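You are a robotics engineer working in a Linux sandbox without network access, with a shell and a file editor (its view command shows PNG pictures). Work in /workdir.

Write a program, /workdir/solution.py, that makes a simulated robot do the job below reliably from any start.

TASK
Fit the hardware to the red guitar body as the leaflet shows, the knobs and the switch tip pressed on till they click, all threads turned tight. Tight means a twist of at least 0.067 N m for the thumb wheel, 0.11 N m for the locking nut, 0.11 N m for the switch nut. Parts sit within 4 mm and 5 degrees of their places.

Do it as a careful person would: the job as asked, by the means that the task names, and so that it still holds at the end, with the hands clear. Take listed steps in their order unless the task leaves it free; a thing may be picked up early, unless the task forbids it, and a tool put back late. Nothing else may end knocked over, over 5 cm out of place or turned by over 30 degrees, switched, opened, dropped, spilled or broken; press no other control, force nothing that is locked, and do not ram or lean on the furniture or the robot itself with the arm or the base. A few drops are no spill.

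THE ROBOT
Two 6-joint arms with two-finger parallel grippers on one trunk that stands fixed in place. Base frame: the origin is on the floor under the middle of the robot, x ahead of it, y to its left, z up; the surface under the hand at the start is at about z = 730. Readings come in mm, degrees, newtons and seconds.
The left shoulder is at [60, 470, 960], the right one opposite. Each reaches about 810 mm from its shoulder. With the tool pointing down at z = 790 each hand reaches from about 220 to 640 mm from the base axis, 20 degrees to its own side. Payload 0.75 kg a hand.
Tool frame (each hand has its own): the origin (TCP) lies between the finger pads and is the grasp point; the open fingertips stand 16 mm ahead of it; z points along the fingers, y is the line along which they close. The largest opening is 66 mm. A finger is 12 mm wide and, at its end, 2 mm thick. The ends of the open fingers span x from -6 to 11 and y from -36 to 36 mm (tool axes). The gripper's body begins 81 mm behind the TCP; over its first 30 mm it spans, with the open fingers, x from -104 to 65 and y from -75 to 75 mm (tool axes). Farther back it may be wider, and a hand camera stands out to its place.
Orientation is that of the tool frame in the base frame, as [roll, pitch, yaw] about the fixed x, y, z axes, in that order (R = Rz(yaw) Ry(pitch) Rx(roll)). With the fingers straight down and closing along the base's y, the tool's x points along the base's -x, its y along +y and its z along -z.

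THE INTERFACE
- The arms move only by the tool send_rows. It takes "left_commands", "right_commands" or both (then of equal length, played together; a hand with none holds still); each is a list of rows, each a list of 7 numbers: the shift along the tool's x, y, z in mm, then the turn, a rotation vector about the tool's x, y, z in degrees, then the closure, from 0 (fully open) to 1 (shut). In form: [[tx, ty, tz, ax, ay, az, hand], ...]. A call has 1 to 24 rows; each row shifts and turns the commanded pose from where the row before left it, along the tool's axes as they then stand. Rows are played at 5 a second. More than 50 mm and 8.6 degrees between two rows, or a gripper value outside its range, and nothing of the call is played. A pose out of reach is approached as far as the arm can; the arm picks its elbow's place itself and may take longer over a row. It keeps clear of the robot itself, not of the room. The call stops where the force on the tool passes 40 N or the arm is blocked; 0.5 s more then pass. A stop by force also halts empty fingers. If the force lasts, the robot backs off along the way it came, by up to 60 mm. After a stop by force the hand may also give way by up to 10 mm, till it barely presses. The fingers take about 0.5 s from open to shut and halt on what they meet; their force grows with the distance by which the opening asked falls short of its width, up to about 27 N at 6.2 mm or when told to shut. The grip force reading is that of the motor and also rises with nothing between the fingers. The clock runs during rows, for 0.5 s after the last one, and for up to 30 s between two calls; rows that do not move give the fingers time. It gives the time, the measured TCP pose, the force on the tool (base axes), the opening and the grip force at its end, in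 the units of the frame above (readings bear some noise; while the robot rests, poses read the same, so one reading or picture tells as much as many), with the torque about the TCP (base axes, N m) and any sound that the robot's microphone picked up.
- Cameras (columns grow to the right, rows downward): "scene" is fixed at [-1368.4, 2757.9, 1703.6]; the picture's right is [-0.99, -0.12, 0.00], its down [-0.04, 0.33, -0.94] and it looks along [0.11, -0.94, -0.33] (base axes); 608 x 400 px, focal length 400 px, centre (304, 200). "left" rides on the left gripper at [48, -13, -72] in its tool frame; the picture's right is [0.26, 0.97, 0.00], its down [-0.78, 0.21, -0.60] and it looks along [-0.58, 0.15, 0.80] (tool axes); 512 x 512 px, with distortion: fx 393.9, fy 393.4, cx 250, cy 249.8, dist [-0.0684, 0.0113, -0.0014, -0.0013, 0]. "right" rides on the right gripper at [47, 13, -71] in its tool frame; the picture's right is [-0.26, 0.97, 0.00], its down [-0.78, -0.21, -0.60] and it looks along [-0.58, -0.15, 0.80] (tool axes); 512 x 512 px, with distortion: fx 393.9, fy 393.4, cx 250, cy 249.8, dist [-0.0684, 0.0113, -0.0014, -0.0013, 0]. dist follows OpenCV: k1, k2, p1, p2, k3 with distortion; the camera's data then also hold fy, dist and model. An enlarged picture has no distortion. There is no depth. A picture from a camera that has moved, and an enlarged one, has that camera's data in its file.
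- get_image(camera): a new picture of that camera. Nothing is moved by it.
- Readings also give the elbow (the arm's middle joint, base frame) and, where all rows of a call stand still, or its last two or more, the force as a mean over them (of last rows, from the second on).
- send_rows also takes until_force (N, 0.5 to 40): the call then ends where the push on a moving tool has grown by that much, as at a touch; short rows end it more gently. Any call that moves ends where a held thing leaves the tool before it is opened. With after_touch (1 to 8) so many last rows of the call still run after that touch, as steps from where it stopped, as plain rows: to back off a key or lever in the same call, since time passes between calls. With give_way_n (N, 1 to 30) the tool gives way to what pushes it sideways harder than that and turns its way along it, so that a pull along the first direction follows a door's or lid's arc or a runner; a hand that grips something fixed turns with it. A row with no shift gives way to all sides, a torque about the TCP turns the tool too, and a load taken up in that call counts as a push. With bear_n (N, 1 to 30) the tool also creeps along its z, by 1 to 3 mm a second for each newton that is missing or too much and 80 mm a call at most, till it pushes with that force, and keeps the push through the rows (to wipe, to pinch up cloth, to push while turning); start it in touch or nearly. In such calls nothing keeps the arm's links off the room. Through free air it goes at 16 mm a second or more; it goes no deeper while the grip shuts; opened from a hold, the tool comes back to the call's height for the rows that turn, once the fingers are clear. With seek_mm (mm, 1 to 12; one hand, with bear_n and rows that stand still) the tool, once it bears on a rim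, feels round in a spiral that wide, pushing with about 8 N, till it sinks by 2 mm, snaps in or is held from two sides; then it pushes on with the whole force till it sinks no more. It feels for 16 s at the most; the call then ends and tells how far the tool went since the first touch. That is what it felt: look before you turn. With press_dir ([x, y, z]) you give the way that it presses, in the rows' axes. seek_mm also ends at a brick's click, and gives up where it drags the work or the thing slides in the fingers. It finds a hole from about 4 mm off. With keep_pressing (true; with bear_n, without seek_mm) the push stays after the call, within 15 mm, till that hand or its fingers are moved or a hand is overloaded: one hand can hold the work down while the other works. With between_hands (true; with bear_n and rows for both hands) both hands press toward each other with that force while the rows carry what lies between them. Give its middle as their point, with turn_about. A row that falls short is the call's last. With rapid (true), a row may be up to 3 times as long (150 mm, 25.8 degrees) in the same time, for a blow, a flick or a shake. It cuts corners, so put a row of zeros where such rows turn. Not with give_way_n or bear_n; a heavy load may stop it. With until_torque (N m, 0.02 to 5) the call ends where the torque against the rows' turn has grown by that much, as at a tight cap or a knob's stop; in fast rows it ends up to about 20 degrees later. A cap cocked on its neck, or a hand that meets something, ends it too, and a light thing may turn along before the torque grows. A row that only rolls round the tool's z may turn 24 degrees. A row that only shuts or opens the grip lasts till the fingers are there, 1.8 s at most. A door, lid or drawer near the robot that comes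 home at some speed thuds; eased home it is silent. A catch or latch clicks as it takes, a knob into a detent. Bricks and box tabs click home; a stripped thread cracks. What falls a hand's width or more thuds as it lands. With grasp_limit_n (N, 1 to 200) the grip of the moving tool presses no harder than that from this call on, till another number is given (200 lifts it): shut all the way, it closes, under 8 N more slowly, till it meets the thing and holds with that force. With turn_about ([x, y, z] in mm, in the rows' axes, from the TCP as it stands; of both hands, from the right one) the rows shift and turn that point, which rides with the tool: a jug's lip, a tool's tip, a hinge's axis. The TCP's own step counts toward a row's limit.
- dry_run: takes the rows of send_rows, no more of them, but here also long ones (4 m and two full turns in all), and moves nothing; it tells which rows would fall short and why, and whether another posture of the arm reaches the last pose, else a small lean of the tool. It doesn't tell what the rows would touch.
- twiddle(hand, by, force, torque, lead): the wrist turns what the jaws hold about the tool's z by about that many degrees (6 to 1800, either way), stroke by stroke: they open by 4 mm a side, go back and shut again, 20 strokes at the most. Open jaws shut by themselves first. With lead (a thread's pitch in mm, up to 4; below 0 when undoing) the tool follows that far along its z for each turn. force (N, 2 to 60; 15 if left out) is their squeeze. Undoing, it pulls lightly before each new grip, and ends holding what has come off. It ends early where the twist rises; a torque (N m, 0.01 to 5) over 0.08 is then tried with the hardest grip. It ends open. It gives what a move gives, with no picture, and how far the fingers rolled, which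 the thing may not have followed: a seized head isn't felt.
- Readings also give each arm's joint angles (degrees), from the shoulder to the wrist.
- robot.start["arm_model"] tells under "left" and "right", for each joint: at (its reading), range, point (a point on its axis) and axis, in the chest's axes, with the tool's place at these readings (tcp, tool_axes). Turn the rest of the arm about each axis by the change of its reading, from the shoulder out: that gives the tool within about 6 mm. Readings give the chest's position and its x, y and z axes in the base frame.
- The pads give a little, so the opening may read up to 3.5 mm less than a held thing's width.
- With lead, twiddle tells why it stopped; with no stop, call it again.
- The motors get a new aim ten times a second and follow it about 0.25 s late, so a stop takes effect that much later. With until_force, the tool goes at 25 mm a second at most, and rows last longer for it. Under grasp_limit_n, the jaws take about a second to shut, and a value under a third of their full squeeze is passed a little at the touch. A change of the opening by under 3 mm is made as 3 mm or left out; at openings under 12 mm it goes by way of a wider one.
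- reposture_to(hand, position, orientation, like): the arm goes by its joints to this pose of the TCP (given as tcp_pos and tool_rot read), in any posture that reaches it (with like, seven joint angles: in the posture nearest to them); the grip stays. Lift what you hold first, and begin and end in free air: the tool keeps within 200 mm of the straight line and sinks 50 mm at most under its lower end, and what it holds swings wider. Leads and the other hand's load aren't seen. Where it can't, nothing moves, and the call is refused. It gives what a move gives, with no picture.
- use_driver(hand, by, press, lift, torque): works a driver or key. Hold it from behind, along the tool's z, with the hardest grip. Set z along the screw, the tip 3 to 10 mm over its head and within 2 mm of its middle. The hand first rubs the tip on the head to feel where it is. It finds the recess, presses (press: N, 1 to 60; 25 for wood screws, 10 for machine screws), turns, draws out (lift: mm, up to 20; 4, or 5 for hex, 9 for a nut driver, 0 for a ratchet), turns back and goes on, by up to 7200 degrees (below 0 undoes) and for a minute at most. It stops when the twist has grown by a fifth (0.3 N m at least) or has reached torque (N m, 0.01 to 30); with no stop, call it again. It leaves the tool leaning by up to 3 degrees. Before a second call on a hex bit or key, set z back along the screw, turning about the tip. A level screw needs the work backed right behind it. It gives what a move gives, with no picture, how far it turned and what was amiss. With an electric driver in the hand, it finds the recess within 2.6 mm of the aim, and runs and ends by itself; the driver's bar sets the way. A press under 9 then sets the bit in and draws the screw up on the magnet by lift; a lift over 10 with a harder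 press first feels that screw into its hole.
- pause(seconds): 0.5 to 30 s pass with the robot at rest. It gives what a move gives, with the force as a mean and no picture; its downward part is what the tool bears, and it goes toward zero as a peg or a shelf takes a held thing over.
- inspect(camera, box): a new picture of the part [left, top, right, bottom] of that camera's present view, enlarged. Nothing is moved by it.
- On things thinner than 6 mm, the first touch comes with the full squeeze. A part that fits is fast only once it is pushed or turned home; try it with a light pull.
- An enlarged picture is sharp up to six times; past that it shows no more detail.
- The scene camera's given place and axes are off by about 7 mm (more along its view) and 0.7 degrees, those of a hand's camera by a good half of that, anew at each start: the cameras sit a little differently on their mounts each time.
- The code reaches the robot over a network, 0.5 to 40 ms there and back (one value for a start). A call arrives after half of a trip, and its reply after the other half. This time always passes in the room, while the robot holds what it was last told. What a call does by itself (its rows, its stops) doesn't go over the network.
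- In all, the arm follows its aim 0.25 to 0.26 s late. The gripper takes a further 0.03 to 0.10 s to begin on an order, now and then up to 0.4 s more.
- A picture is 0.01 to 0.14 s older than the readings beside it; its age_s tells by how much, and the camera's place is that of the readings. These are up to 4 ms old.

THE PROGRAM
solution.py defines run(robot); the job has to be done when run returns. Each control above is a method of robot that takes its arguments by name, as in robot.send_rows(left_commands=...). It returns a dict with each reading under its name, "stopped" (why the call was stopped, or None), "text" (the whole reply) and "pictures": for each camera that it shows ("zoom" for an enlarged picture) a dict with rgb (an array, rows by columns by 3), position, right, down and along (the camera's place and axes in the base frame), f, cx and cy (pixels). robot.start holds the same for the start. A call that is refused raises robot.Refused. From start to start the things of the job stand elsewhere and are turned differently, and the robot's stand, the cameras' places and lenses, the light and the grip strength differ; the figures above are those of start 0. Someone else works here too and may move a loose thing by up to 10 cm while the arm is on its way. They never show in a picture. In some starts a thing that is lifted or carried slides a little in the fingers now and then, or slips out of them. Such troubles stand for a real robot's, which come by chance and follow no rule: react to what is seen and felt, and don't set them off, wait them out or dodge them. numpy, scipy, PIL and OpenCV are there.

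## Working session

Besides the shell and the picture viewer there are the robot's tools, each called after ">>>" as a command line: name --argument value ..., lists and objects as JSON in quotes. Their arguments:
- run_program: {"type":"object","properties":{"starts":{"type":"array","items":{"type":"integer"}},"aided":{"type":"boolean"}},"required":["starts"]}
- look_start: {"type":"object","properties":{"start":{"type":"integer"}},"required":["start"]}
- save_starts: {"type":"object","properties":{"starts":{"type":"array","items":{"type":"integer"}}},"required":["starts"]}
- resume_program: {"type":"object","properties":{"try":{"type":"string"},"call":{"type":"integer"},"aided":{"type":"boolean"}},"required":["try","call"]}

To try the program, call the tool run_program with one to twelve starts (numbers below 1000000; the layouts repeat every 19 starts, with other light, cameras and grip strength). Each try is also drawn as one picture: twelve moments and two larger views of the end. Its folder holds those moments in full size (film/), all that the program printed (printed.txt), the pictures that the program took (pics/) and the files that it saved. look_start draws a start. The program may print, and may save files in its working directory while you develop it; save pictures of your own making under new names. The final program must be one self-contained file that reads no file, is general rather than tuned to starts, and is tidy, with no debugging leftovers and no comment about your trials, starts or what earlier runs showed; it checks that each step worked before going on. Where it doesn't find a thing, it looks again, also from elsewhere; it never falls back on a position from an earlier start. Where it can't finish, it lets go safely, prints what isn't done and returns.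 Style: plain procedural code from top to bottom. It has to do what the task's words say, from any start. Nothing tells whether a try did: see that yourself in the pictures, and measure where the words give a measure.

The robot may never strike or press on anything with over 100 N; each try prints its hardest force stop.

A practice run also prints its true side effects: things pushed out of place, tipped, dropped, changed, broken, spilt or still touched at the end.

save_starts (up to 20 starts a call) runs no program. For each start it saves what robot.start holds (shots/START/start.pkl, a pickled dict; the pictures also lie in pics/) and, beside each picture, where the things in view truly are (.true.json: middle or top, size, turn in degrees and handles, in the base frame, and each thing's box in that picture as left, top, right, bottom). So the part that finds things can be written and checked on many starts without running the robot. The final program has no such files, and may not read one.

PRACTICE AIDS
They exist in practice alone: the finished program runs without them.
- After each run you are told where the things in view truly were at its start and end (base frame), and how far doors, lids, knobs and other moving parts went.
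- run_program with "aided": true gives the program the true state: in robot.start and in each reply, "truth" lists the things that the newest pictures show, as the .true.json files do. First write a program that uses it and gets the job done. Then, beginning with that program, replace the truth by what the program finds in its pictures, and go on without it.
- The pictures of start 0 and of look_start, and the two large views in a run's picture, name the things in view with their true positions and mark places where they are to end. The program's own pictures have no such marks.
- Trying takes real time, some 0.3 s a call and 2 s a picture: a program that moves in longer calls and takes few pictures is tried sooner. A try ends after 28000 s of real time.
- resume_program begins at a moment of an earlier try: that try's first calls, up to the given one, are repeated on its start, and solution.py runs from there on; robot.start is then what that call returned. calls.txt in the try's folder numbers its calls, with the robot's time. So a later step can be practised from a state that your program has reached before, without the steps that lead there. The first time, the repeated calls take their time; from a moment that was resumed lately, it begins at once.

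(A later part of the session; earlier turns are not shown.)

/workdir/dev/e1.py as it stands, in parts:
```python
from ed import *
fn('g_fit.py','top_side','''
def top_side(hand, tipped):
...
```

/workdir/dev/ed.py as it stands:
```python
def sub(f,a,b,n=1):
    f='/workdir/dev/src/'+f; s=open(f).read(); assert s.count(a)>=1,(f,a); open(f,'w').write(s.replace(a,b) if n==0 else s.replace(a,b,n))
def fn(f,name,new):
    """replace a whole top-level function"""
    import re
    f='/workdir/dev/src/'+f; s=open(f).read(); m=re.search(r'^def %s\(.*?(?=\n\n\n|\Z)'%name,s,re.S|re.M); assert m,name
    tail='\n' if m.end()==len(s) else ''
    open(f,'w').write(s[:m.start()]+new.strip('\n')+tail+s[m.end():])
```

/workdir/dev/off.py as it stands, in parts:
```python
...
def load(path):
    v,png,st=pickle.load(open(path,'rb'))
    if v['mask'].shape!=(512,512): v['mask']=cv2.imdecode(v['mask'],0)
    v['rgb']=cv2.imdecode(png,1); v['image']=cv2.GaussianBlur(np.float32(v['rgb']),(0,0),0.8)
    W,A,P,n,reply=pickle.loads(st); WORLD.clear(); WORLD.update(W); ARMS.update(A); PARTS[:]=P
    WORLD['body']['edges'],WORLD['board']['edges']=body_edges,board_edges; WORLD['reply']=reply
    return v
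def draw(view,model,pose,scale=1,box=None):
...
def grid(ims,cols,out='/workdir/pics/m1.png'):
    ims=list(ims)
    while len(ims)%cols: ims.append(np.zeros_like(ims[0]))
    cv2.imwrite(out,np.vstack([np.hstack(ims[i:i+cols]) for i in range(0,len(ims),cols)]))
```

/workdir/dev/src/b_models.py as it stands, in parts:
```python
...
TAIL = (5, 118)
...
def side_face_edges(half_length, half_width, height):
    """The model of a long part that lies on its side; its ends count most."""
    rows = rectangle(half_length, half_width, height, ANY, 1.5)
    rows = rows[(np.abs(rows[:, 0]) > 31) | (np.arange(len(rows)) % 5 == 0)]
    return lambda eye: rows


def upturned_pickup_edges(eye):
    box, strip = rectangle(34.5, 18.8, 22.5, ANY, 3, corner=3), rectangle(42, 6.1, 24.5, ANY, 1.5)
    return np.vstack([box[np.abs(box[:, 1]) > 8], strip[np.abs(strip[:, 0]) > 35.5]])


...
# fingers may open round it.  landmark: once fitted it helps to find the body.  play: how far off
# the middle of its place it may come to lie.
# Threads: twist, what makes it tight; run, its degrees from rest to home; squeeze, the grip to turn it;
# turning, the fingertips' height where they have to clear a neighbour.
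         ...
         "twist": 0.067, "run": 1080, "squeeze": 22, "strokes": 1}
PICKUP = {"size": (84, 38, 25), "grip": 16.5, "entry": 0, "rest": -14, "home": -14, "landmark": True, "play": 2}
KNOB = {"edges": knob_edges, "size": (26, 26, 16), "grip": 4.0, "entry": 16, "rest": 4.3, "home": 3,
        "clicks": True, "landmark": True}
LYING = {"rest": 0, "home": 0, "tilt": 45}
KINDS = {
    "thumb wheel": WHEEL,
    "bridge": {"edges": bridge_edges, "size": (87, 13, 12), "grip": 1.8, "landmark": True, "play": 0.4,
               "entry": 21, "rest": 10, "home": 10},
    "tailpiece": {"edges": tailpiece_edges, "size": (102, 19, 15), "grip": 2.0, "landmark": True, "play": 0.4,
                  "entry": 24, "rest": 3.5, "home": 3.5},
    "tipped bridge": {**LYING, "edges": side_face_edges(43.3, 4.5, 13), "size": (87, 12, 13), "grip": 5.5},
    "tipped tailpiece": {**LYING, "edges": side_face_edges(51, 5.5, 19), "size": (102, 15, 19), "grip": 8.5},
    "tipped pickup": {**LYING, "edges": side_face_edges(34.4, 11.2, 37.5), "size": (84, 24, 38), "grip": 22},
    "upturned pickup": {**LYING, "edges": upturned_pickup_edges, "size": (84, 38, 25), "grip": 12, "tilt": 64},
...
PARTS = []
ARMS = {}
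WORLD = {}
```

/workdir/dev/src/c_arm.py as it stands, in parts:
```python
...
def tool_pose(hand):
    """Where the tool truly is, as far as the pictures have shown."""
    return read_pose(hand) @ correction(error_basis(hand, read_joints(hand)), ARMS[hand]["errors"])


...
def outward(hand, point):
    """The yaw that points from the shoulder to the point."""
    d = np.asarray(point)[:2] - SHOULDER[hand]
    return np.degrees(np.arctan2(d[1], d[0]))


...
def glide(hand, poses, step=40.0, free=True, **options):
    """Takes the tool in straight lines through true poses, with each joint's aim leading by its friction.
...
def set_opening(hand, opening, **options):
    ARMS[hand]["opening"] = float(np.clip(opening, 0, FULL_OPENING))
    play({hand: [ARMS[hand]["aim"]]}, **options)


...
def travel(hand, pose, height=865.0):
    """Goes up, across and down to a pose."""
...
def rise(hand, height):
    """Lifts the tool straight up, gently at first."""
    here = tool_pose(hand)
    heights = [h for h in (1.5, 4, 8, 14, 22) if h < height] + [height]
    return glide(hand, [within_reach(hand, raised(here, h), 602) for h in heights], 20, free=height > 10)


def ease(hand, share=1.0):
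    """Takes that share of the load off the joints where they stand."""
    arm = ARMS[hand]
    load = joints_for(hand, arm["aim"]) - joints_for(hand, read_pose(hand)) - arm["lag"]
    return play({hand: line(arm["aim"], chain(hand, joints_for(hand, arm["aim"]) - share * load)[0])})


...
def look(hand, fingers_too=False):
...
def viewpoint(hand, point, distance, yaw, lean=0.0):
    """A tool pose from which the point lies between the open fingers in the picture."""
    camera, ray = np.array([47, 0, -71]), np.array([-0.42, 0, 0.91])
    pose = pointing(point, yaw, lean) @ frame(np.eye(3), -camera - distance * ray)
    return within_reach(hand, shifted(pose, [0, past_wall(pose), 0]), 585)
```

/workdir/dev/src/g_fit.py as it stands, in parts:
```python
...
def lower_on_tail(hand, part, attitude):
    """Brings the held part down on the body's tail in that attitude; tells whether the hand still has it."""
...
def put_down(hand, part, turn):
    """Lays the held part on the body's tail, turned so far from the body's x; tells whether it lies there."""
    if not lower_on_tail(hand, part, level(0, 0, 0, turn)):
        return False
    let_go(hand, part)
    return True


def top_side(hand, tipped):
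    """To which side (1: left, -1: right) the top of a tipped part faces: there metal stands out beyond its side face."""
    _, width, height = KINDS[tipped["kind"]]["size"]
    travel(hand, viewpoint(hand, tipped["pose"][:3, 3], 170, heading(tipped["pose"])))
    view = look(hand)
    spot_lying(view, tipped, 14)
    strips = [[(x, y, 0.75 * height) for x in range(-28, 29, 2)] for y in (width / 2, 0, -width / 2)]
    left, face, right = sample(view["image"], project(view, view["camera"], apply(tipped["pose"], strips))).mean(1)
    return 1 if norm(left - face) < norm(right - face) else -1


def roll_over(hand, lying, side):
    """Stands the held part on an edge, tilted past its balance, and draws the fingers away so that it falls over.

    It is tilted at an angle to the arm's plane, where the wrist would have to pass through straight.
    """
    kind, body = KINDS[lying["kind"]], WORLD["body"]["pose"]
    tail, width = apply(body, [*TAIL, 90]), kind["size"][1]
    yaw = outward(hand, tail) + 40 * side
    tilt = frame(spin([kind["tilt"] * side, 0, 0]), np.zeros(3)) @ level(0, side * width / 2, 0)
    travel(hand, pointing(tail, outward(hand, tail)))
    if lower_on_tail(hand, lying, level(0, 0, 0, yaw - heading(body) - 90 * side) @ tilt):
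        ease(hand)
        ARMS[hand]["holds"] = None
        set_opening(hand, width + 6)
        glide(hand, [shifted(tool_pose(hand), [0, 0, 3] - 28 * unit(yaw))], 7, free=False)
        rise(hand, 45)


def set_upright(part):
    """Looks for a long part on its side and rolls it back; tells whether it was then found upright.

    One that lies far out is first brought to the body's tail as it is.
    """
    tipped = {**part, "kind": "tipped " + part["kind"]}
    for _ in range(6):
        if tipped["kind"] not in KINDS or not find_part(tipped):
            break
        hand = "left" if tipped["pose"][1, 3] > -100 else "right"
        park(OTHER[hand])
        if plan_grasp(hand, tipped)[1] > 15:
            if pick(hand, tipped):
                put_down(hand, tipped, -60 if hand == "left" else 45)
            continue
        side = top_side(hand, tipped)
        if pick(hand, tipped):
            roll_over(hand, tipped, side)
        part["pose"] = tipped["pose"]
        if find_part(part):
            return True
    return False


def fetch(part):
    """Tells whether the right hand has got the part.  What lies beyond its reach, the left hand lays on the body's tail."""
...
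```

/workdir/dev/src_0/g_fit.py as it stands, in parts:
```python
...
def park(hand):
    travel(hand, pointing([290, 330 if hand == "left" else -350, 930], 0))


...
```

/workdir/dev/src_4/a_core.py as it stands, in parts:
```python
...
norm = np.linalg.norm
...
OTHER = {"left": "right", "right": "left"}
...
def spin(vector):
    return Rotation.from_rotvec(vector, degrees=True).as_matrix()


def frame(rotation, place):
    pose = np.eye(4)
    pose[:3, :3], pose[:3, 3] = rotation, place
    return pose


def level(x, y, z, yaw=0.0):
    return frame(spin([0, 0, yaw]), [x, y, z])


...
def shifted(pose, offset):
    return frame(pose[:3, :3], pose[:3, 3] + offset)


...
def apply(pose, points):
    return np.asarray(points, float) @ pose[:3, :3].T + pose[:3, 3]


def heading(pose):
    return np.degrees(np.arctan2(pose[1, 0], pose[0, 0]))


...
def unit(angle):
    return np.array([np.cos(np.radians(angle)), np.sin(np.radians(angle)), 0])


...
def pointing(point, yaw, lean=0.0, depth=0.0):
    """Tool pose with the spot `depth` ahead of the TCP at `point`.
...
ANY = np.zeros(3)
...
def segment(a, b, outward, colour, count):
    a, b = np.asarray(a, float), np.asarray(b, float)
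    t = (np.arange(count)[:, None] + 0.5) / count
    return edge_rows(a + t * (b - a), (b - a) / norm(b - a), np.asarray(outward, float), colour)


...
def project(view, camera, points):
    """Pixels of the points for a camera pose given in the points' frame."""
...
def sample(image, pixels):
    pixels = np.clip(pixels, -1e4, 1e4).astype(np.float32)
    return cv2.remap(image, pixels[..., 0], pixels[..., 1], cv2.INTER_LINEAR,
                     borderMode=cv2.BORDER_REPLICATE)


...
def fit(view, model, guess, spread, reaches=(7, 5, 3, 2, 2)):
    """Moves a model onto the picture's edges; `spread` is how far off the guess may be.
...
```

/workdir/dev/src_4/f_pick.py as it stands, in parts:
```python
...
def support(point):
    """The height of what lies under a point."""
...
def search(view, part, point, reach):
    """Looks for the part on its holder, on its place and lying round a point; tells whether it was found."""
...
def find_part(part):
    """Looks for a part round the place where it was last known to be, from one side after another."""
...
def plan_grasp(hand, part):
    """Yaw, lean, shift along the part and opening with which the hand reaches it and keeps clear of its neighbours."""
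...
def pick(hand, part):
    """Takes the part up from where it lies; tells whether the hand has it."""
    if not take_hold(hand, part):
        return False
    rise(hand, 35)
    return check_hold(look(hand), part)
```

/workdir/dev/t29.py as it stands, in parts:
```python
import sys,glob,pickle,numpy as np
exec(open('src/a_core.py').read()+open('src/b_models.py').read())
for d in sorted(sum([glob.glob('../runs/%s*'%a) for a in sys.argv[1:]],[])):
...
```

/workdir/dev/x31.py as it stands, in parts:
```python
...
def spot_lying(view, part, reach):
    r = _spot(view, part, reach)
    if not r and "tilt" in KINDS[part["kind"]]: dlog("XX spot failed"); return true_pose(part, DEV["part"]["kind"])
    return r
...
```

View /workdir/pics/m1.png

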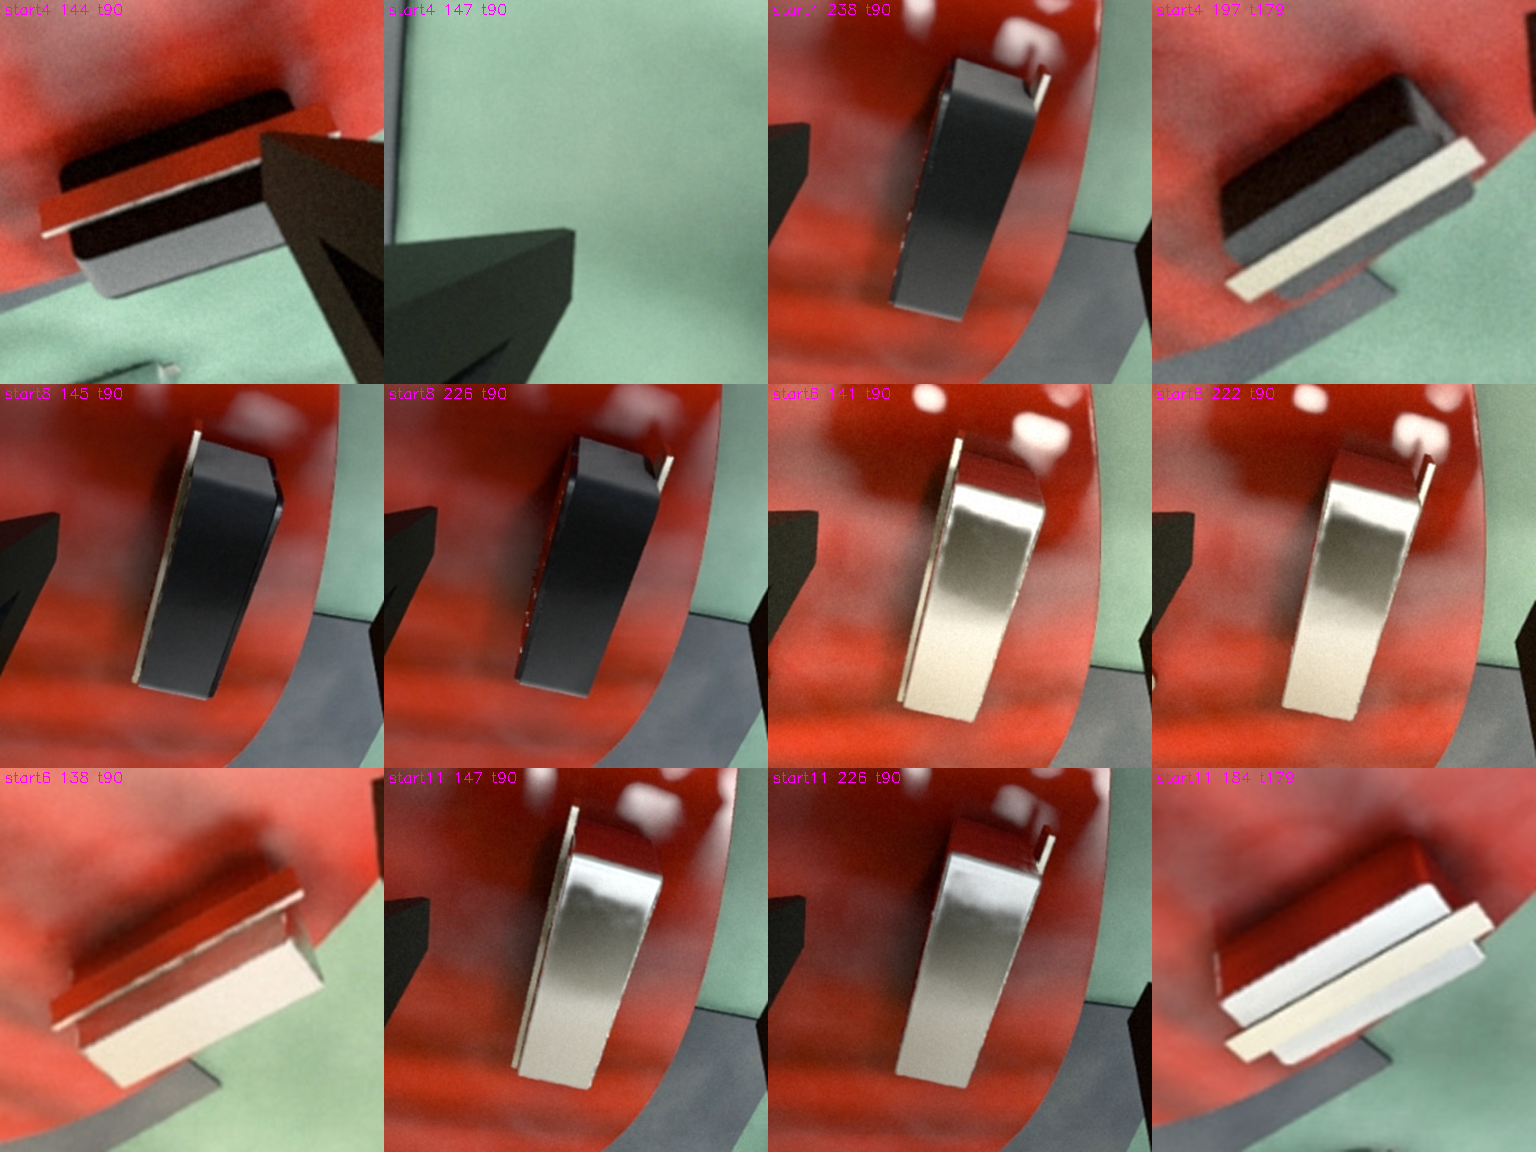

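```bash
cd /workdir/dev; cat > t33.py <<'EOF'
from off import *
import sys
# search for each lying kind in the saved views; prints what is found
def trial(run,n,kind,idx):
    v=load('../runs/%s/v%04d.pkl'%(run,n)); part={**PARTS[idx],'kind':kind}
    T=[t for t in v['truth'] if t['name']==PARTS[idx]['kind'] or t['name']=='guitar '+PARTS[idx]['kind']]
    if not T: return None
    t=T[0]; p=np.array(t['centre'],float); p[2]=support(p)
    shares=[]; global fit
    ok=search(v,part,p,150)
    e=norm(part['pose'][:2,3]-p[:2]-[4,3])
    return t['tilt'], ('-' if not ok else 'ok' if e<9 else 'WRONG%s'%part['pose'][:3,3].round())
if __name__=='__main__':
  for s,idx in ((4,6),(6,7),(8,6),(11,7)):
    run='057_start%d'%s
    for f in sorted(glob.glob('../runs/%s/v*.pkl'%run)):
        n=int(f[-8:-4])
        if n<100: continue
        v=load(f)
        if ARMS['left']['holds'] or v['tool'][2,3]<870: continue
        r=[trial(run,n,k,idx) for k in (PARTS[idx]['kind'],'tipped pickup','upturned pickup')]
        if r[0]: print(s,n,v['hand'][0],'t%d'%r[0][0],*[x[1] for x in r])
EOF
time python3 t33.py | paste - - - | column -t -s$'\t'
```

```text
bash: column: command not found

real	2m46.719s
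user	2m38.337s
sys	0m9.357s
```

```bash
cd /workdir/dev; grep -A9 "T144" ../runs/057_start4/dev.txt | cut -c1-140; OMP_NUM_THREADS=1 python3 t33.py > /tmp/t33.txt; paste -d'|' - - - - < /tmp/t33.txt
```

```text
  T144 [350.0, 85.0, 797.0] y-180.0 t90 |
    f0144 body 57 0.88 [ 0.04 -0.19  0.07  0.61 -0.39 -0.17] [359.87 -50.26 777.59] 6.8
    f0144 <l 0 0.00 [-0.  0.  0. -0. -0.  0.] [365.06 -93.95 777.64] 6.8
    f0144 <l 52 0.63 [-0.06 -0.71  2.59  0.78 -0.12 -0.04] [369.78 127.95 729.96] -5.4
    f0144 <l 52 0.83 [ 0.01  1.41  2.61 -0.23  2.48 -0.13] [451.12 291.14 729.87] 6.6
    f0144 <l 52 0.52 [-0.04 -0.46 -0.77  0.42 -1.92 -0.28] [378.31 127.73 729.72] -4.8
    f0144 <l 52 0.71 [ 0.02 -3.02 -0.9   1.88 -1.91  1.15] [394.99 132.99 731.15] 87.1
    f0144 <l 52 0.42 [-0.    0.47 -3.55 -1.4   0.97  0.39] [352.62  33.15 777.98] -3.5
= find_part tipped pickup -> True calls 136-144 t=275 cpu 1.9
#145 280s   r [289.3, -347.6, 933.5] F[0.4, 0.4, 3.6] Mz0.02 o66.0/0.0  
4 101 l t0 ok - -|4 125 l t90 - - -|4 129 l t90 - WRONG[367. -41. 779.] -|4 133 r t90 - - -
4 135 r t90 - ok -|4 138 r t90 - - -|4 140 r t90 - - -|4 142 r t90 - - -
4 144 r t90 - - -|4 154 r t90 - - -|4 156 r t90 - - -|4 158 r t90 - ok -
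4 184 l t179 - - ok|4 188 l t179 - - ok|4 192 r t179 - - ok|4 194 r t179 - - ok
4 197 r t179 - - ok|4 222 l t90 - - -|4 226 l t90 - WRONG[367. -42. 779.] -|4 230 r t90 - - -
4 232 r t90 - WRONG[352.  63. 778.] -|4 235 r t90 - ok -|4 261 l t1 ok - -|4 265 l t1 ok WRONG[366. -42. 778.] -
4 269 r t1 ok - -|4 271 r t1 ok - -|4 274 r t1 ok - -|6 100 l t0 - - -
6 102 l t0 ok - -|6 125 l t90 - ok -|6 129 l t90 - ok -|6 133 r t90 - ok -
6 135 r t90 - ok -|6 138 r t90 - ok -|6 167 l t179 - WRONG[362. -54. 777.] ok|6 171 l t179 - - ok
6 175 r t179 - - ok|6 177 r t179 - - ok|6 180 r t179 - - ok|6 206 l t90 - ok -
6 210 l t90 - ok -|6 214 r t90 - ok -|6 216 r t90 - ok -|6 219 r t90 - ok -
6 244 l t1 ok WRONG[362. -54. 777.] -|6 248 l t1 ok WRONG[376. -52. 780.] -|6 252 r t1 ok - -|6 254 r t1 ok - -
6 257 r t1 ok - -|8 100 l t0 - - -|8 102 l t0 WRONG[492. 276. 729.] - -|8 125 l t90 - - -
8 129 l t90 - ok -|8 133 r t90 - - -|8 135 r t90 - - -|8 138 r t90 - - -
8 140 r t90 - - -|8 142 r t90 - ok -|8 169 l t179 - - ok|8 173 l t179 - - ok
8 177 r t179 - - ok|8 179 r t179 - - ok|8 182 r t179 - - ok|8 206 l t90 - - -
8 210 l t90 - ok -|8 214 r t90 - - -|8 216 r t90 - - -|8 219 r t90 - - -
8 221 r t90 - ok -|8 223 r t90 - ok -|8 250 l t1 ok - -|8 254 l t1 ok - -
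8 258 r t1 ok - -|8 260 r t1 ok - -|8 263 r t1 ok - WRONG[370. -95. 768.]|11 102 l t0 - - -
11 104 l t0 - - -|11 106 l t0 ok - -|11 131 l t90 - ok -|11 135 l t90 - ok -
11 139 r t90 - ok -|11 141 r t90 - ok -|11 144 r t90 - ok -|11 171 l t179 - WRONG[352. -51. 777.] ok
11 175 l t179 - WRONG[367. -49. 778.] ok|11 179 r t179 - - ok|11 181 r t179 - - ok|11 184 r t179 - - ok
11 210 l t90 - ok -|11 214 l t90 - ok -|11 218 r t90 - ok -|11 220 r t90 - ok -
11 223 r t90 - ok -|11 249 l t1 ok WRONG[352. -52. 777.] -|11 253 l t1 ok - -|11 257 r t1 ok - -
11 259 r t1 ok - -|11 262 r t1 ok - -||
```

```bash
cd /workdir/dev; sed -n '/^def edge_rows/,/^def moved/p' src/a_core.py | head -75; cat > o22.py <<'EOF'
from off import *
def mk(x,z,hw,L=27,n=14,m=9):
    rows=np.vstack([segment([-L,s*hw,37.6],[L,s*hw,37.6],[0,s,0],ANY,n) for s in (-1,1)]+[segment([s*x,-9.5,z],[s*x,9.5,z],[s,0,0],ANY,m) for s in (-1,1)])
    return lambda eye: rows
V=[(4,n) for n in (125,129,133,135,138,140,142,158,222,226,230,232,235,161,238)]+[(8,n) for n in (125,129,133,135,138,142,206,210,214,219,145,226)]+[(6,n) for n in (125,129,133,135,141,222)]+[(11,n) for n in (131,135,139,141,147,226)]
M={'old':KINDS['tipped pickup']['edges'],'a':mk(33.8,35,11.2),'b':mk(33.3,35,11.2),'c':mk(33.8,35,10.7),'d':mk(33.8,35,11.6)}
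ims=[];R={k:[] for k in M}
for s,n in V:
    v=load('../runs/057_start%d/v%04d.pkl'%(s,n)); t=[t for t in v['truth'] if t.get('tilt')==90][0]
    g=level(t['centre'][0]+4,t['centre'][1]+3.5,778,t['yaw']+90)
    for k,m in M.items():
        f=max((fit(v,m,g@level(x,y,0),[0.3,1,3,3,3,1],(7,5,3,2,2)) for x in (-3,3) for y in (-3,0,3)),key=lambda f:f['share']); R[k].append(f['share'])
        if k=='a' and s in(4,8) and len(ims)<12:
            c=project(v,v['camera'],apply(g,[0,0,25])).astype(int); c=np.clip(c,80,432); ims.append(cv2.resize(draw(v,m,f['pose'],3,(c[0]-80,c[1]-80,c[0]+80,c[1]+80)),(384,384)))
for k in R: print(k,np.array(R[k]))
grid(ims,4)
EOF
rm -f ../pics/m1.png; python3 o22.py
```

```text
def edge_rows(points, tangent, outward, colour):
    return np.hstack([np.broadcast_to(v, points.shape) for v in (points, tangent, outward, colour)])


def circle(x, y, z, radius, colour, count=24):
    a = (np.arange(count) + 0.5) * 2 * np.pi / count
    out = np.c_[np.cos(a), np.sin(a), 0 * a]
    return edge_rows([x, y, z] + radius * out, np.cross([0, 0, 1], out), out, colour)


def segment(a, b, outward, colour, count):
    a, b = np.asarray(a, float), np.asarray(b, float)
    t = (np.arange(count)[:, None] + 0.5) / count
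    return edge_rows(a + t * (b - a), (b - a) / norm(b - a), np.asarray(outward, float), colour)


def polygon(corners, z, colour, pitch):
    """Edges of a level polygon whose corners run anticlockwise."""
    corners = np.c_[corners, np.full(len(corners), z)]
    sides = np.roll(corners, -1, 0) - corners
    return np.vstack([segment(a, a + d, np.array([d[1], -d[0], 0]) / norm(d), colour,
                              max(2, int(norm(d) / pitch))) for a, d in zip(corners, sides)])


def rectangle(half_x, half_y, z, colour, pitch=3.0, y=0.0, corner=0.0):
    rows = polygon([[-half_x, y - half_y], [half_x, y - half_y], [half_x, y + half_y],
                    [-half_x, y + half_y]], z, colour, pitch)
    return rows[(np.abs(rows[:, 0]) < half_x - corner) | (np.abs(rows[:, 1] - y) < half_y - corner)
                | (corner == 0)]


def flanks(eye, x, y, radius, low, high, colour, count):
    """The two sides of an upright cylinder as the eye sees them."""
    toward = eye[:2] - [x, y]
    swing = np.arccos(min(radius / norm(toward), 1.0))
    rows = []
    for a in np.arctan2(toward[1], toward[0]) + np.array([-swing, swing]):
        out = np.array([np.cos(a), np.sin(a), 0])
        foot = [x, y, 0] + radius * out
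        rows.append(segment(foot + [0, 0, low], foot + [0, 0, high], out, colour, count))
    return np.vstack(rows)


def clear_of(rows, eye, x, y, radius, low, high):
    """The rows that neither hide behind an upright cylinder nor stand in front of it."""
    ray = rows[:, :3] - eye
    fall = np.minimum(ray[:, 2], -1e-6)
    start = eye[:2] - [x, y]
    t = -(ray[:, :2] @ start) / np.maximum((ray[:, :2] ** 2).sum(1), 1e-9)
    t = np.clip(t, (high - eye[2]) / fall, (low - eye[2]) / fall)
    return rows[norm(start + t[:, None] * ray[:, :2], axis=1) > radius]


def far_side(rows, eye, least=0.0):
    """The rows whose outside faces away from the eye."""
    away = rows[:, :2] - eye[:2]
    return rows[(rows[:, 6:8] * away).sum(1) > least * norm(away, axis=1)]


def moved(rows, pose):
old [0.13 0.23 0.4  0.33 0.42 0.4  0.79 0.55 0.31 0.33 0.27 0.25 0.33 0.48 0.12 0.21 0.15 0.38 0.33 0.38 0.81 0.15 0.04 0.25 0.29 0.33 0.12 0.31 0.27 0.42 0.33 0.27 0.35 0.08 0.06 0.38 0.38 0.35 0.33]
a [0.11 0.09 0.43 0.3  0.39 0.35 0.91 0.5  0.26 0.17 0.35 0.2  0.33 0.31 0.04 0.17 0.15 0.37 0.28 0.43 0.62 0.15 0.07 0.41 0.35 0.24 0.24 0.28 0.15 0.41 0.26 0.3  0.26 0.13 0.09 0.37 0.3  0.28 0.26]
b [0.13 0.09 0.41 0.26 0.39 0.37 0.91 0.48 0.24 0.09 0.3  0.2  0.3  0.33 0.09 0.2  0.13 0.39 0.26 0.48 0.62 0.24 0.07 0.41 0.5  0.24 0.24 0.26 0.2  0.43 0.24 0.26 0.28 0.17 0.11 0.35 0.28 0.33 0.26]
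c [0.11 0.11 0.41 0.28 0.37 0.37 0.91 0.43 0.26 0.28 0.3  0.2  0.33 0.31 0.11 0.17 0.13 0.41 0.28 0.39 0.62 0.2  0.07 0.41 0.26 0.26 0.24 0.24 0.17 0.41 0.24 0.3  0.22 0.11 0.13 0.35 0.33 0.28 0.24]
d [0.13 0.09 0.41 0.26 0.37 0.37 0.82 0.48 0.26 0.22 0.28 0.26 0.3  0.33 0.07 0.15 0.13 0.39 0.28 0.39 0.62 0.24 0.07 0.28 0.35 0.24 0.24 0.26 0.13 0.39 0.26 0.26 0.3  0.13 0.11 0.35 0.3  0.33 0.22]
```

View /workdir/pics/m1.png

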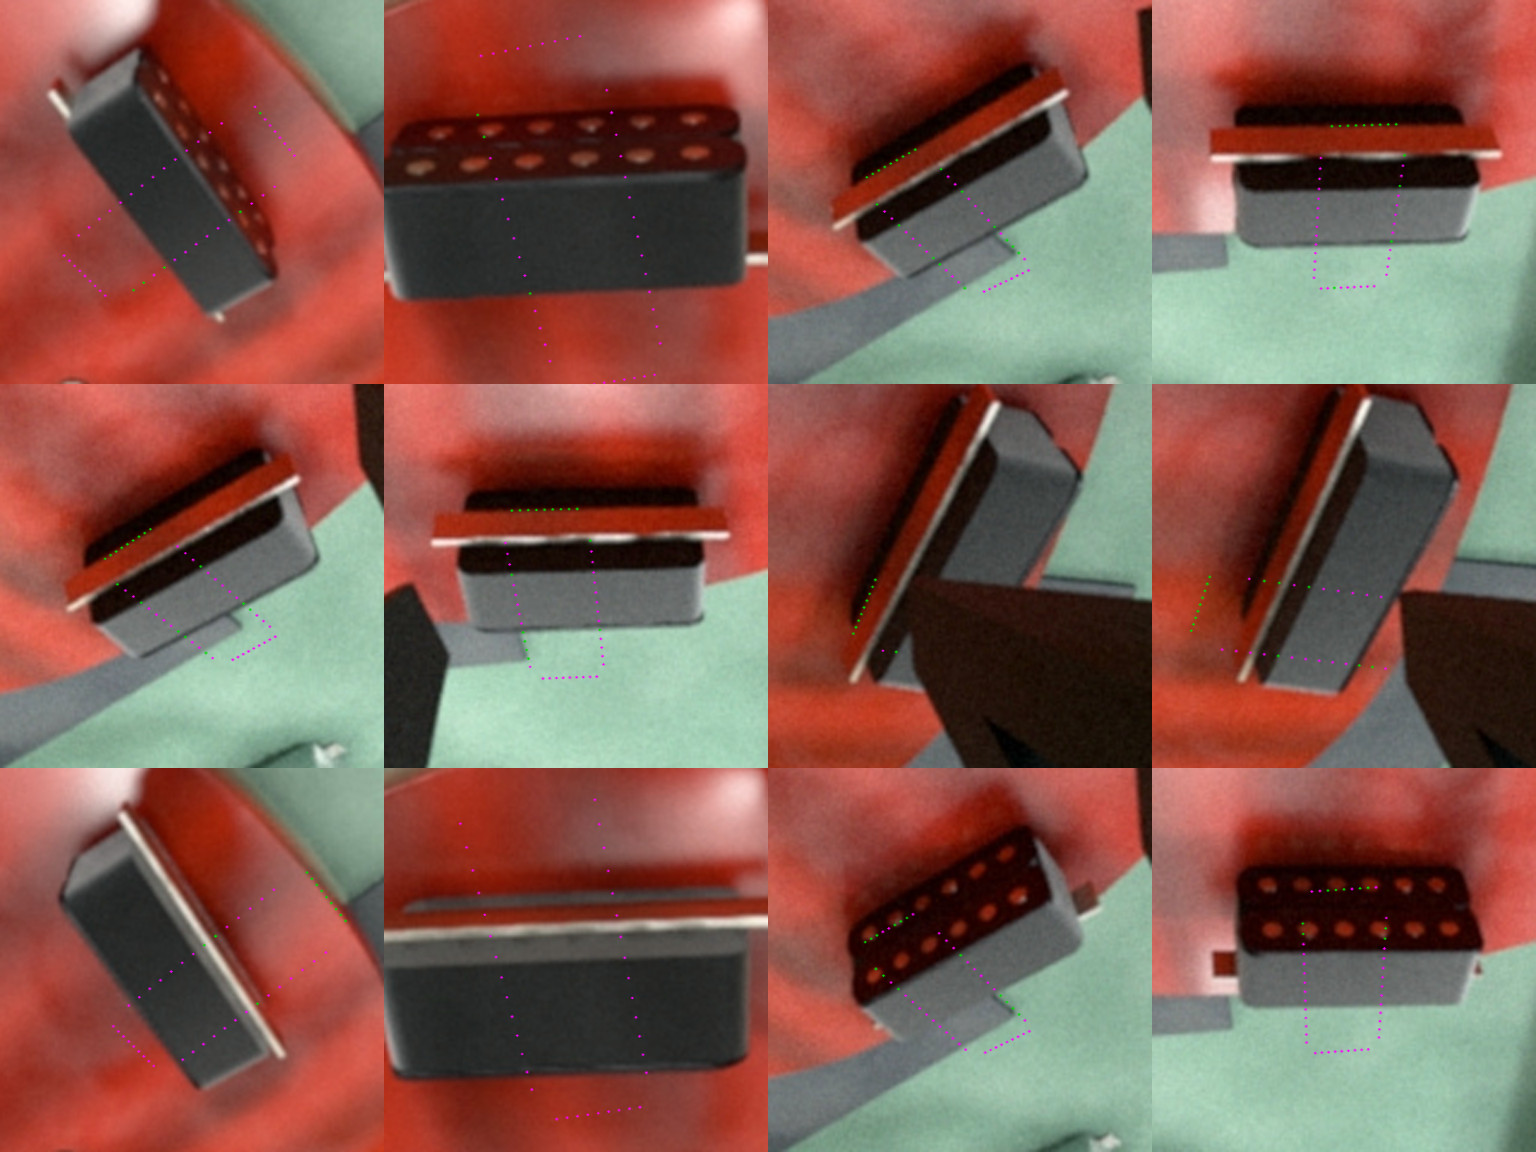

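```bash
cd /workdir/dev; sed -i "s/t\['yaw'\]+90)/t['yaw'])/" o22.py; rm -f ../pics/m1.png; python3 o22.py
```

```text
old [0.65 0.85 0.83 0.85 0.83 0.79 0.86 0.86 0.69 0.5  0.92 0.81 0.88 0.77 0.88 0.87 0.9  0.9  0.73 0.9  0.87 0.92 0.85 0.88 0.88 0.85 0.88 0.98 0.98 1.   1.   0.73 0.92 0.98 0.98 1.   1.   0.98 0.54]
a [0.98 0.96 1.   1.   1.   0.98 0.8  0.98 0.67 0.74 0.93 0.98 0.87 1.   0.98 0.96 0.98 0.96 1.   0.96 0.97 1.   1.   0.8  0.83 0.85 0.96 1.   1.   0.87 1.   0.91 0.85 0.98 0.85 1.   1.   0.96 0.91]
b [0.96 0.93 0.96 1.   0.98 1.   0.92 0.98 0.67 0.63 0.91 1.   0.89 1.   1.   0.96 0.96 0.96 1.   0.98 0.94 1.   0.8  0.87 0.85 0.83 0.76 0.83 1.   0.85 0.89 0.93 0.85 0.98 0.83 0.93 0.93 0.87 0.91]
c [0.85 0.72 0.83 0.76 0.83 0.7  0.84 0.73 0.7  0.61 0.85 0.85 0.83 0.74 0.74 0.78 0.67 0.83 0.89 0.85 0.94 0.8  0.74 0.83 0.83 0.72 0.7  0.98 0.96 0.89 1.   0.7  0.65 0.91 0.96 1.   1.   0.98 0.67]
d [1.   0.96 1.   1.   1.   0.98 0.8  0.98 0.67 0.65 0.91 1.   0.91 1.   0.89 0.91 0.89 0.98 1.   1.   1.   1.   1.   0.8  0.83 0.98 0.8  0.78 0.87 0.85 1.   0.76 0.83 0.96 0.78 1.   0.96 0.74 0.87]
```

View /workdir/pics/m1.png

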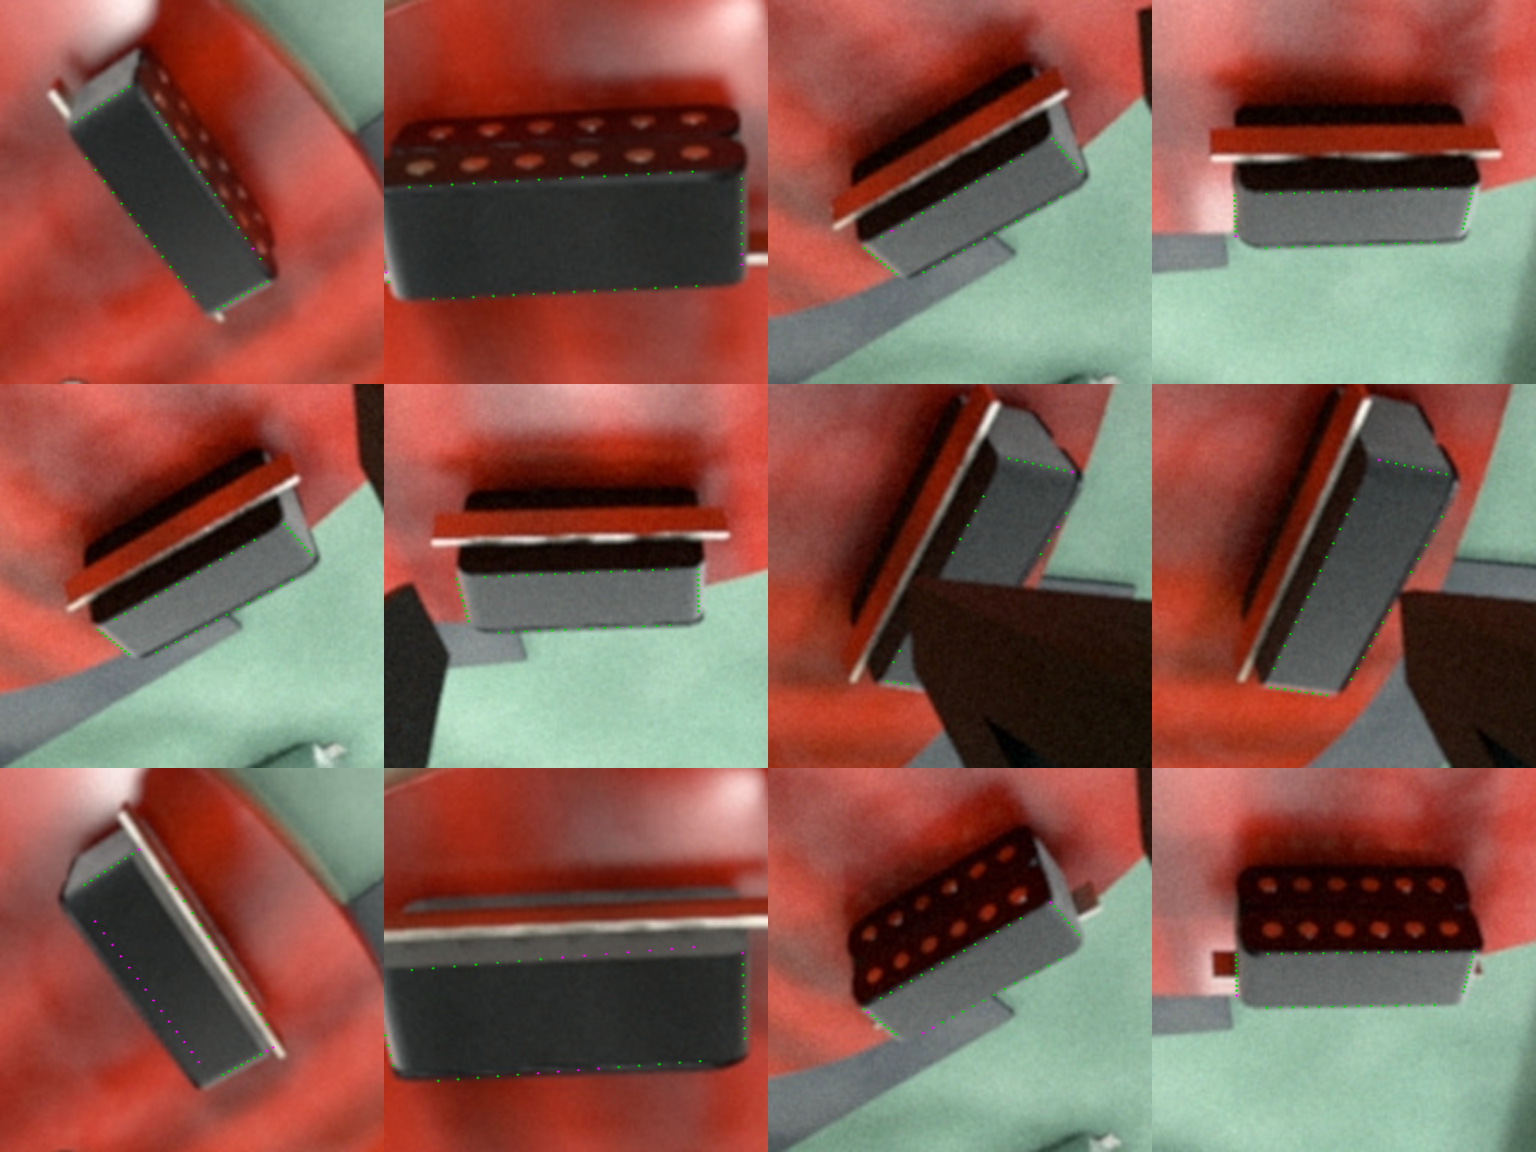

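```bash
cd /workdir/dev; cat > e_tmp.py <<'EOF'
from ed import *
sub('b_models.py','''def upturned_pickup_edges(eye):''','''def tipped_pickup_edges(eye):
    return np.vstack([segment([-27, 11.2 * side, 37.6], [27, 11.2 * side, 37.6], [0, side, 0], ANY, 14) for side in (-1, 1)]
                     + [segment([33.8 * end, -9.5, 35], [33.8 * end, 9.5, 35], [end, 0, 0], ANY, 9) for end in (-1, 1)])


def upturned_pickup_edges(eye):''')
sub('b_models.py','side_face_edges(34.4, 11.2, 37.5)','tipped_pickup_edges')
sub('b_models.py','''"landmark": True, "play": 2}''','''"landmark": True, "play": 2,
          "fallen": ("upturned pickup", "tipped pickup")}''')
sub('b_models.py','''"entry": 21, "rest": 10, "home": 10},''','''"entry": 21, "rest": 10, "home": 10, "fallen": ("tipped bridge",)},''')
sub('b_models.py','''"entry": 24, "rest": 3.5, "home": 3.5},''','''"entry": 24, "rest": 3.5, "home": 3.5, "fallen": ("tipped tailpiece",)},''')
sub('b_models.py','LYING = {','FALLEN = {'); sub('b_models.py','**LYING','**FALLEN',0)
sub('b_models.py','''# the middle of its place it may come to lie.
''','''# the middle of its place it may come to lie.  fallen: the other ways in which it may lie after a
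# fall; tilt, how far it has to be tilted from there to roll onto its next side.
''')
fn('g_fit.py','top_side','''
def top_side(hand, tipped):
    """To which side (1: left, -1: right) the top of a tipped part faces.

    A pickup's base shows by its thin bright ear; the top of a bridge or tailpiece stands out beyond its side face.
    """
    def colours(xs, ys, z):
        strips = apply(tipped["pose"], [[(x, y, z) for x in xs] for y in ys])
        return sample(view["image"], project(view, view["camera"], strips)).mean(1)

    _, width, height = KINDS[tipped["kind"]]["size"]
    travel(hand, viewpoint(hand, tipped["pose"][:3, 3], 170, heading(tipped["pose"])))
    view = look(hand)
    spot_lying(view, tipped, 14)
    if "pickup" in tipped["kind"]:
        light = colours((-41, -39.5, -38), np.arange(-18, 18.1, 0.5), 25).min(1)
        ridge = light[4:-4] - np.maximum(light[:-8], light[8:])
        return 1 if ridge.argmax() < len(ridge) / 2 else -1
    left, face, right = colours(range(-28, 29, 2), (width / 2, 0, -width / 2), 0.75 * height)
    return 1 if norm(left - face) < norm(right - face) else -1
''')
fn('g_fit.py','roll_over','''
def roll_over(hand, fallen, side):
    """Raises that side of the held part past its balance and draws the fingers away, so that it falls onto the next face.

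    It is tilted at an angle to the arm's plane, where the wrist would have to pass through straight.
    """
    kind, body = KINDS[fallen["kind"]], WORLD["body"]["pose"]
    tail, width = apply(body, [*TAIL, 90]), kind["size"][1]
    yaw = outward(hand, tail) + 40 * side
    tilt = frame(spin([kind["tilt"] * side, 0, 0]), np.zeros(3)) @ level(0, side * width / 2, 0)
    travel(hand, pointing(tail, outward(hand, tail)))
    if lower_on_tail(hand, fallen, level(0, 0, 0, yaw - heading(body) - 90 * side) @ tilt):
        ease(hand)
        ARMS[hand]["holds"] = None
        set_opening(hand, width + 6)
        glide(hand, [shifted(tool_pose(hand), [0, 0, 3] - 28 * unit(yaw))], 7, free=False)
        rise(hand, 45)
''')
fn('g_fit.py','set_upright','''
def set_upright(part):
    """Looks for a long part that lies the wrong way up and rolls it back; tells whether it was then found upright.

    The left hand rolls it on the body's tail; one that lies far from that hand is first brought there as it is.
    """
    for _ in range(8):
        ways = ({**part, "kind": kind} for kind in KINDS[part["kind"]].get("fallen", ()))
        fallen = next(filter(find_part, ways), None)
        if fallen is None:
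            break
        hand = "left" if fallen["pose"][1, 3] > -100 else "right"
        near = hand == "left" and plan_grasp(hand, fallen)[1] <= 15
        park(OTHER[hand])
        side = top_side(hand, fallen) if near and "tipped" in fallen["kind"] else -1
        if pick(hand, fallen):
            if near:
                roll_over(hand, fallen, side)
            else:
                put_down(hand, fallen, -60 if hand == "left" else 0)
        part["pose"] = fallen["pose"]
        if find_part(part):
            return True
    return False
''')
EOF
python3 e_tmp.py; cat > o23.py <<'EOF'
from off import *
import off
for s,n,want in ((4,161,1),(4,238,-1),(6,141,1),(6,222,-1),(8,145,1),(8,226,-1),(11,147,1),(11,226,-1)):
    v=load('../runs/057_start%d/v%04d.pkl'%(s,n)); t=[t for t in v['truth'] if t.get('tilt')==90][0]
    part={**PARTS[6],'kind':'tipped pickup','pose':level(t['centre'][0]+4,t['centre'][1]+3.5,778,0)}
    off.travel=lambda *a:None; off.look=lambda h:v
    print(s,n,want,top_side('left',part))
EOF
python3 o23.py; OMP_NUM_THREADS=1 timeout 500 python3 - <<'EOF'
from t33 import *
for s,idx,ns in ((4,6,(125,129,133,135,138,140,142,144,222,226,230,232,235)),(8,6,(125,133,135,138,140,206,214,216,219)),(6,7,(133,135,138,214,216)),(11,7,(139,141,218,220))):
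    print(s,[(n,trial('057_start%d'%s,n,'tipped pickup',idx)[1]) for n in ns])
print([(n,trial('056_start45',n,'upturned pickup',7)) for n in (737,739,741,743,745)])
EOF
```

```text
4 161 1 1
4 238 -1 -1
6 141 1 1
6 222 -1 -1
8 145 1 1
8 226 -1 -1
11 147 1 1
11 226 -1 -1
4 [(125, 'WRONG[355. -52. 779.]'), (129, 'ok'), (133, 'WRONG[346.  64. 778.]'), (135, 'ok'), (138, 'ok'), (140, 'ok'), (142, '-'), (144, 'ok'), (222, 'ok'), (226, 'ok'), (230, 'ok'), (232, 'ok'), (235, 'ok')]
8 [(125, 'ok'), (133, 'ok'), (135, 'ok'), (138, 'ok'), (140, 'ok'), (206, 'ok'), (214, '-'), (216, 'ok'), (219, '-')]
6 [(133, 'ok'), (135, 'ok'), (138, 'ok'), (214, 'ok'), (216, 'ok')]
11 [(139, 'ok'), (141, 'ok'), (218, 'ok'), (220, 'ok')]
[(737, (180, 'ok')), (739, (180, 'ok')), (741, (180, '-')), (743, (180, '-')), (745, (180, 'ok'))]
```

```bash
cd /workdir/dev; sed -n '/^def moved/,/^def scan/p' src/a_core.py
```

```text
def moved(rows, pose):
    ways = (rows[:, 3:9].reshape(-1, 3) @ pose[:3, :3].T).reshape(-1, 6)
    return np.hstack([apply(pose, rows[:, :3]), ways, rows[:, 9:]])


def hollow(rows):
    """The same edges around a hole."""
    return rows * np.repeat([1, 1, -1, 1], 3)


def skyline(rows, eye, low):
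    """The outline of an upright prism: its top edge behind, its lower edge in front."""
    rows = rows.copy()
    rows[(rows[:, 6:8] * (eye[:2] - rows[:, :2])).sum(1) > 0, 2] = low
    return rows


def turned_outline(eye, profile, colour):
    """The outline of a convex round thing, given as (radius, height) pairs."""
    points = np.vstack([circle(0, 0, z, radius, colour, 36)[:, :3] for radius, z in profile])
    cast = (points[:, :2] - eye[:2]) / (eye[2] - points[:, 2:])
    ring = points[cv2.convexHull(np.float32(cast), returnPoints=False)[:, 0]]
    middle = points.mean(0)
    return np.vstack([segment(a, b, (a + b) / 2 - middle, colour, int(norm(b - a) / 1.5) + 1)
                      for a, b in zip(ring, np.roll(ring, -1, 0))])


# ------------------------------------------------------------------ finding models in pictures

def project(view, camera, points):
    """Pixels of the points for a camera pose given in the points' frame."""
    p = (points - camera[:3, 3]) @ camera[:3, :3]
    depth = np.maximum(p[..., 2], 1e-3)
    x, y = p[..., 0] / depth, p[..., 1] / depth
    k1, k2, p1, p2, k3 = view["dist"]
    r2 = np.minimum(x * x + y * y, 2.0)
    k = 1 + r2 * (k1 + r2 * (k2 + r2 * k3))
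    u = x * k + 2 * p1 * x * y + p2 * (r2 + 2 * x * x)
    v = y * k + p1 * (r2 + 2 * y * y) + 2 * p2 * x * y
    return np.stack([view["cx"] + view["f"] * u, view["cy"] + view["fy"] * v], -1)


def in_sight(view, camera, points):
    p = (points - camera[:3, 3]) @ camera[:3, :3]
    pixels = project(view, camera, points)
    ok = (np.abs(p[..., :2]).max(-1) < p[..., 2]) & (pixels > 4).all(-1) & (pixels < 507).all(-1)
    at = np.clip(pixels, 0, 511).astype(int)
    return ok & (view["mask"][at[..., 1], at[..., 0]] == 0)


def sample(image, pixels):
    pixels = np.clip(pixels, -1e4, 1e4).astype(np.float32)
    return cv2.remap(image, pixels[..., 0], pixels[..., 1], cv2.INTER_LINEAR,
                     borderMode=cv2.BORDER_REPLICATE)


def edge_normals(view, camera, rows):
    pixels = project(view, camera, rows[:, :3])
    along = project(view, camera, rows[:, :3] + 0.1 * rows[:, 3:6]) - pixels
    out = project(view, camera, rows[:, :3] + 0.1 * rows[:, 6:9]) - pixels
    normals = along[:, ::-1] * [1, -1] / (norm(along, axis=1)[:, None] + 1e-12)
    return pixels, normals * np.where((normals * out).sum(1) < 0, -1, 1)[:, None]


def nearest_edges(view, rows, pixels, normals, reach):
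    """For each row the offset along its normal to the best edge, and whether there is one."""
    steps = np.arange(-reach - 1, reach + 1.01, 0.5)
    profile = sample(view["image"], pixels[:, None] + steps[None, :, None] * normals[:, None])
    fall = profile[:, :-2] - profile[:, 2:]
    colour = rows[:, None, 9:]
    fall = np.where(colour.any(-1), (fall * colour).sum(-1), np.sqrt((fall ** 2).mean(-1)))
    steps, middle = steps[2:-2], fall[:, 1:-1]
    peaks = (middle >= fall[:, :-2]) & (middle > fall[:, 2:]) & (middle > 3.0)
    merit = np.where(peaks, middle * np.exp(-0.5 * (steps / reach) ** 2), 0)
    i, j = np.arange(len(rows)), merit.argmax(1)
    a, b, c = fall[i, j], fall[i, j + 1], fall[i, j + 2]
    offsets = steps[j] + 0.5 * np.clip(0.5 * (a - c) / np.minimum(a - 2 * b + c, -1e-6), -1, 1)
    return offsets, merit[i, j] > 0


def fit(view, model, guess, spread, reaches=(7, 5, 3, 2, 2)):
    """Moves a model onto the picture's edges; `spread` is how far off the guess may be.

    Gives the pose, its information matrix, the count of rows in sight and the share that match.
    """
    pose, prior = guess, np.diag(1 / np.asarray(spread, float) ** 2)
    for reach in reaches:
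        camera = inv(pose) @ view["camera"]
        rows = model(camera[:3, 3])
        rows = rows[in_sight(view, camera, rows[:, :3])]
        if len(rows) < 6:
            return {"pose": guess, "information": np.zeros((6, 6)), "count": 0, "share": 0.0}
        pixels, normals = edge_normals(view, camera, rows)
        offsets, found = nearest_edges(view, rows, pixels, normals, reach)
        goals = pixels + offsets[:, None] * normals

        def misses(at):
            return ((project(view, inv(at) @ view["camera"], rows[:, :3]) - goals) * normals).sum(1)

        for _ in range(3):
            miss = misses(pose)
            slope = np.array([misses(nudge(pose, 0.01 * e)) - miss for e in np.eye(6)]).T / 0.01
            weight = found / (1 + (miss / (0.3 * reach)) ** 2)
            information = (slope.T * weight) @ slope
            pull = slope.T @ (weight * miss) + prior @ difference(guess, pose)
            pose = nudge(pose, -np.linalg.solve(information + prior, pull))
    share = np.mean(found & (np.abs(misses(pose)) < 1.2))
    return {"pose": pose, "information": information, "count": len(rows), "share": share}


def scan(view, rows, around, reach, turns, cell, keep=1):
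```

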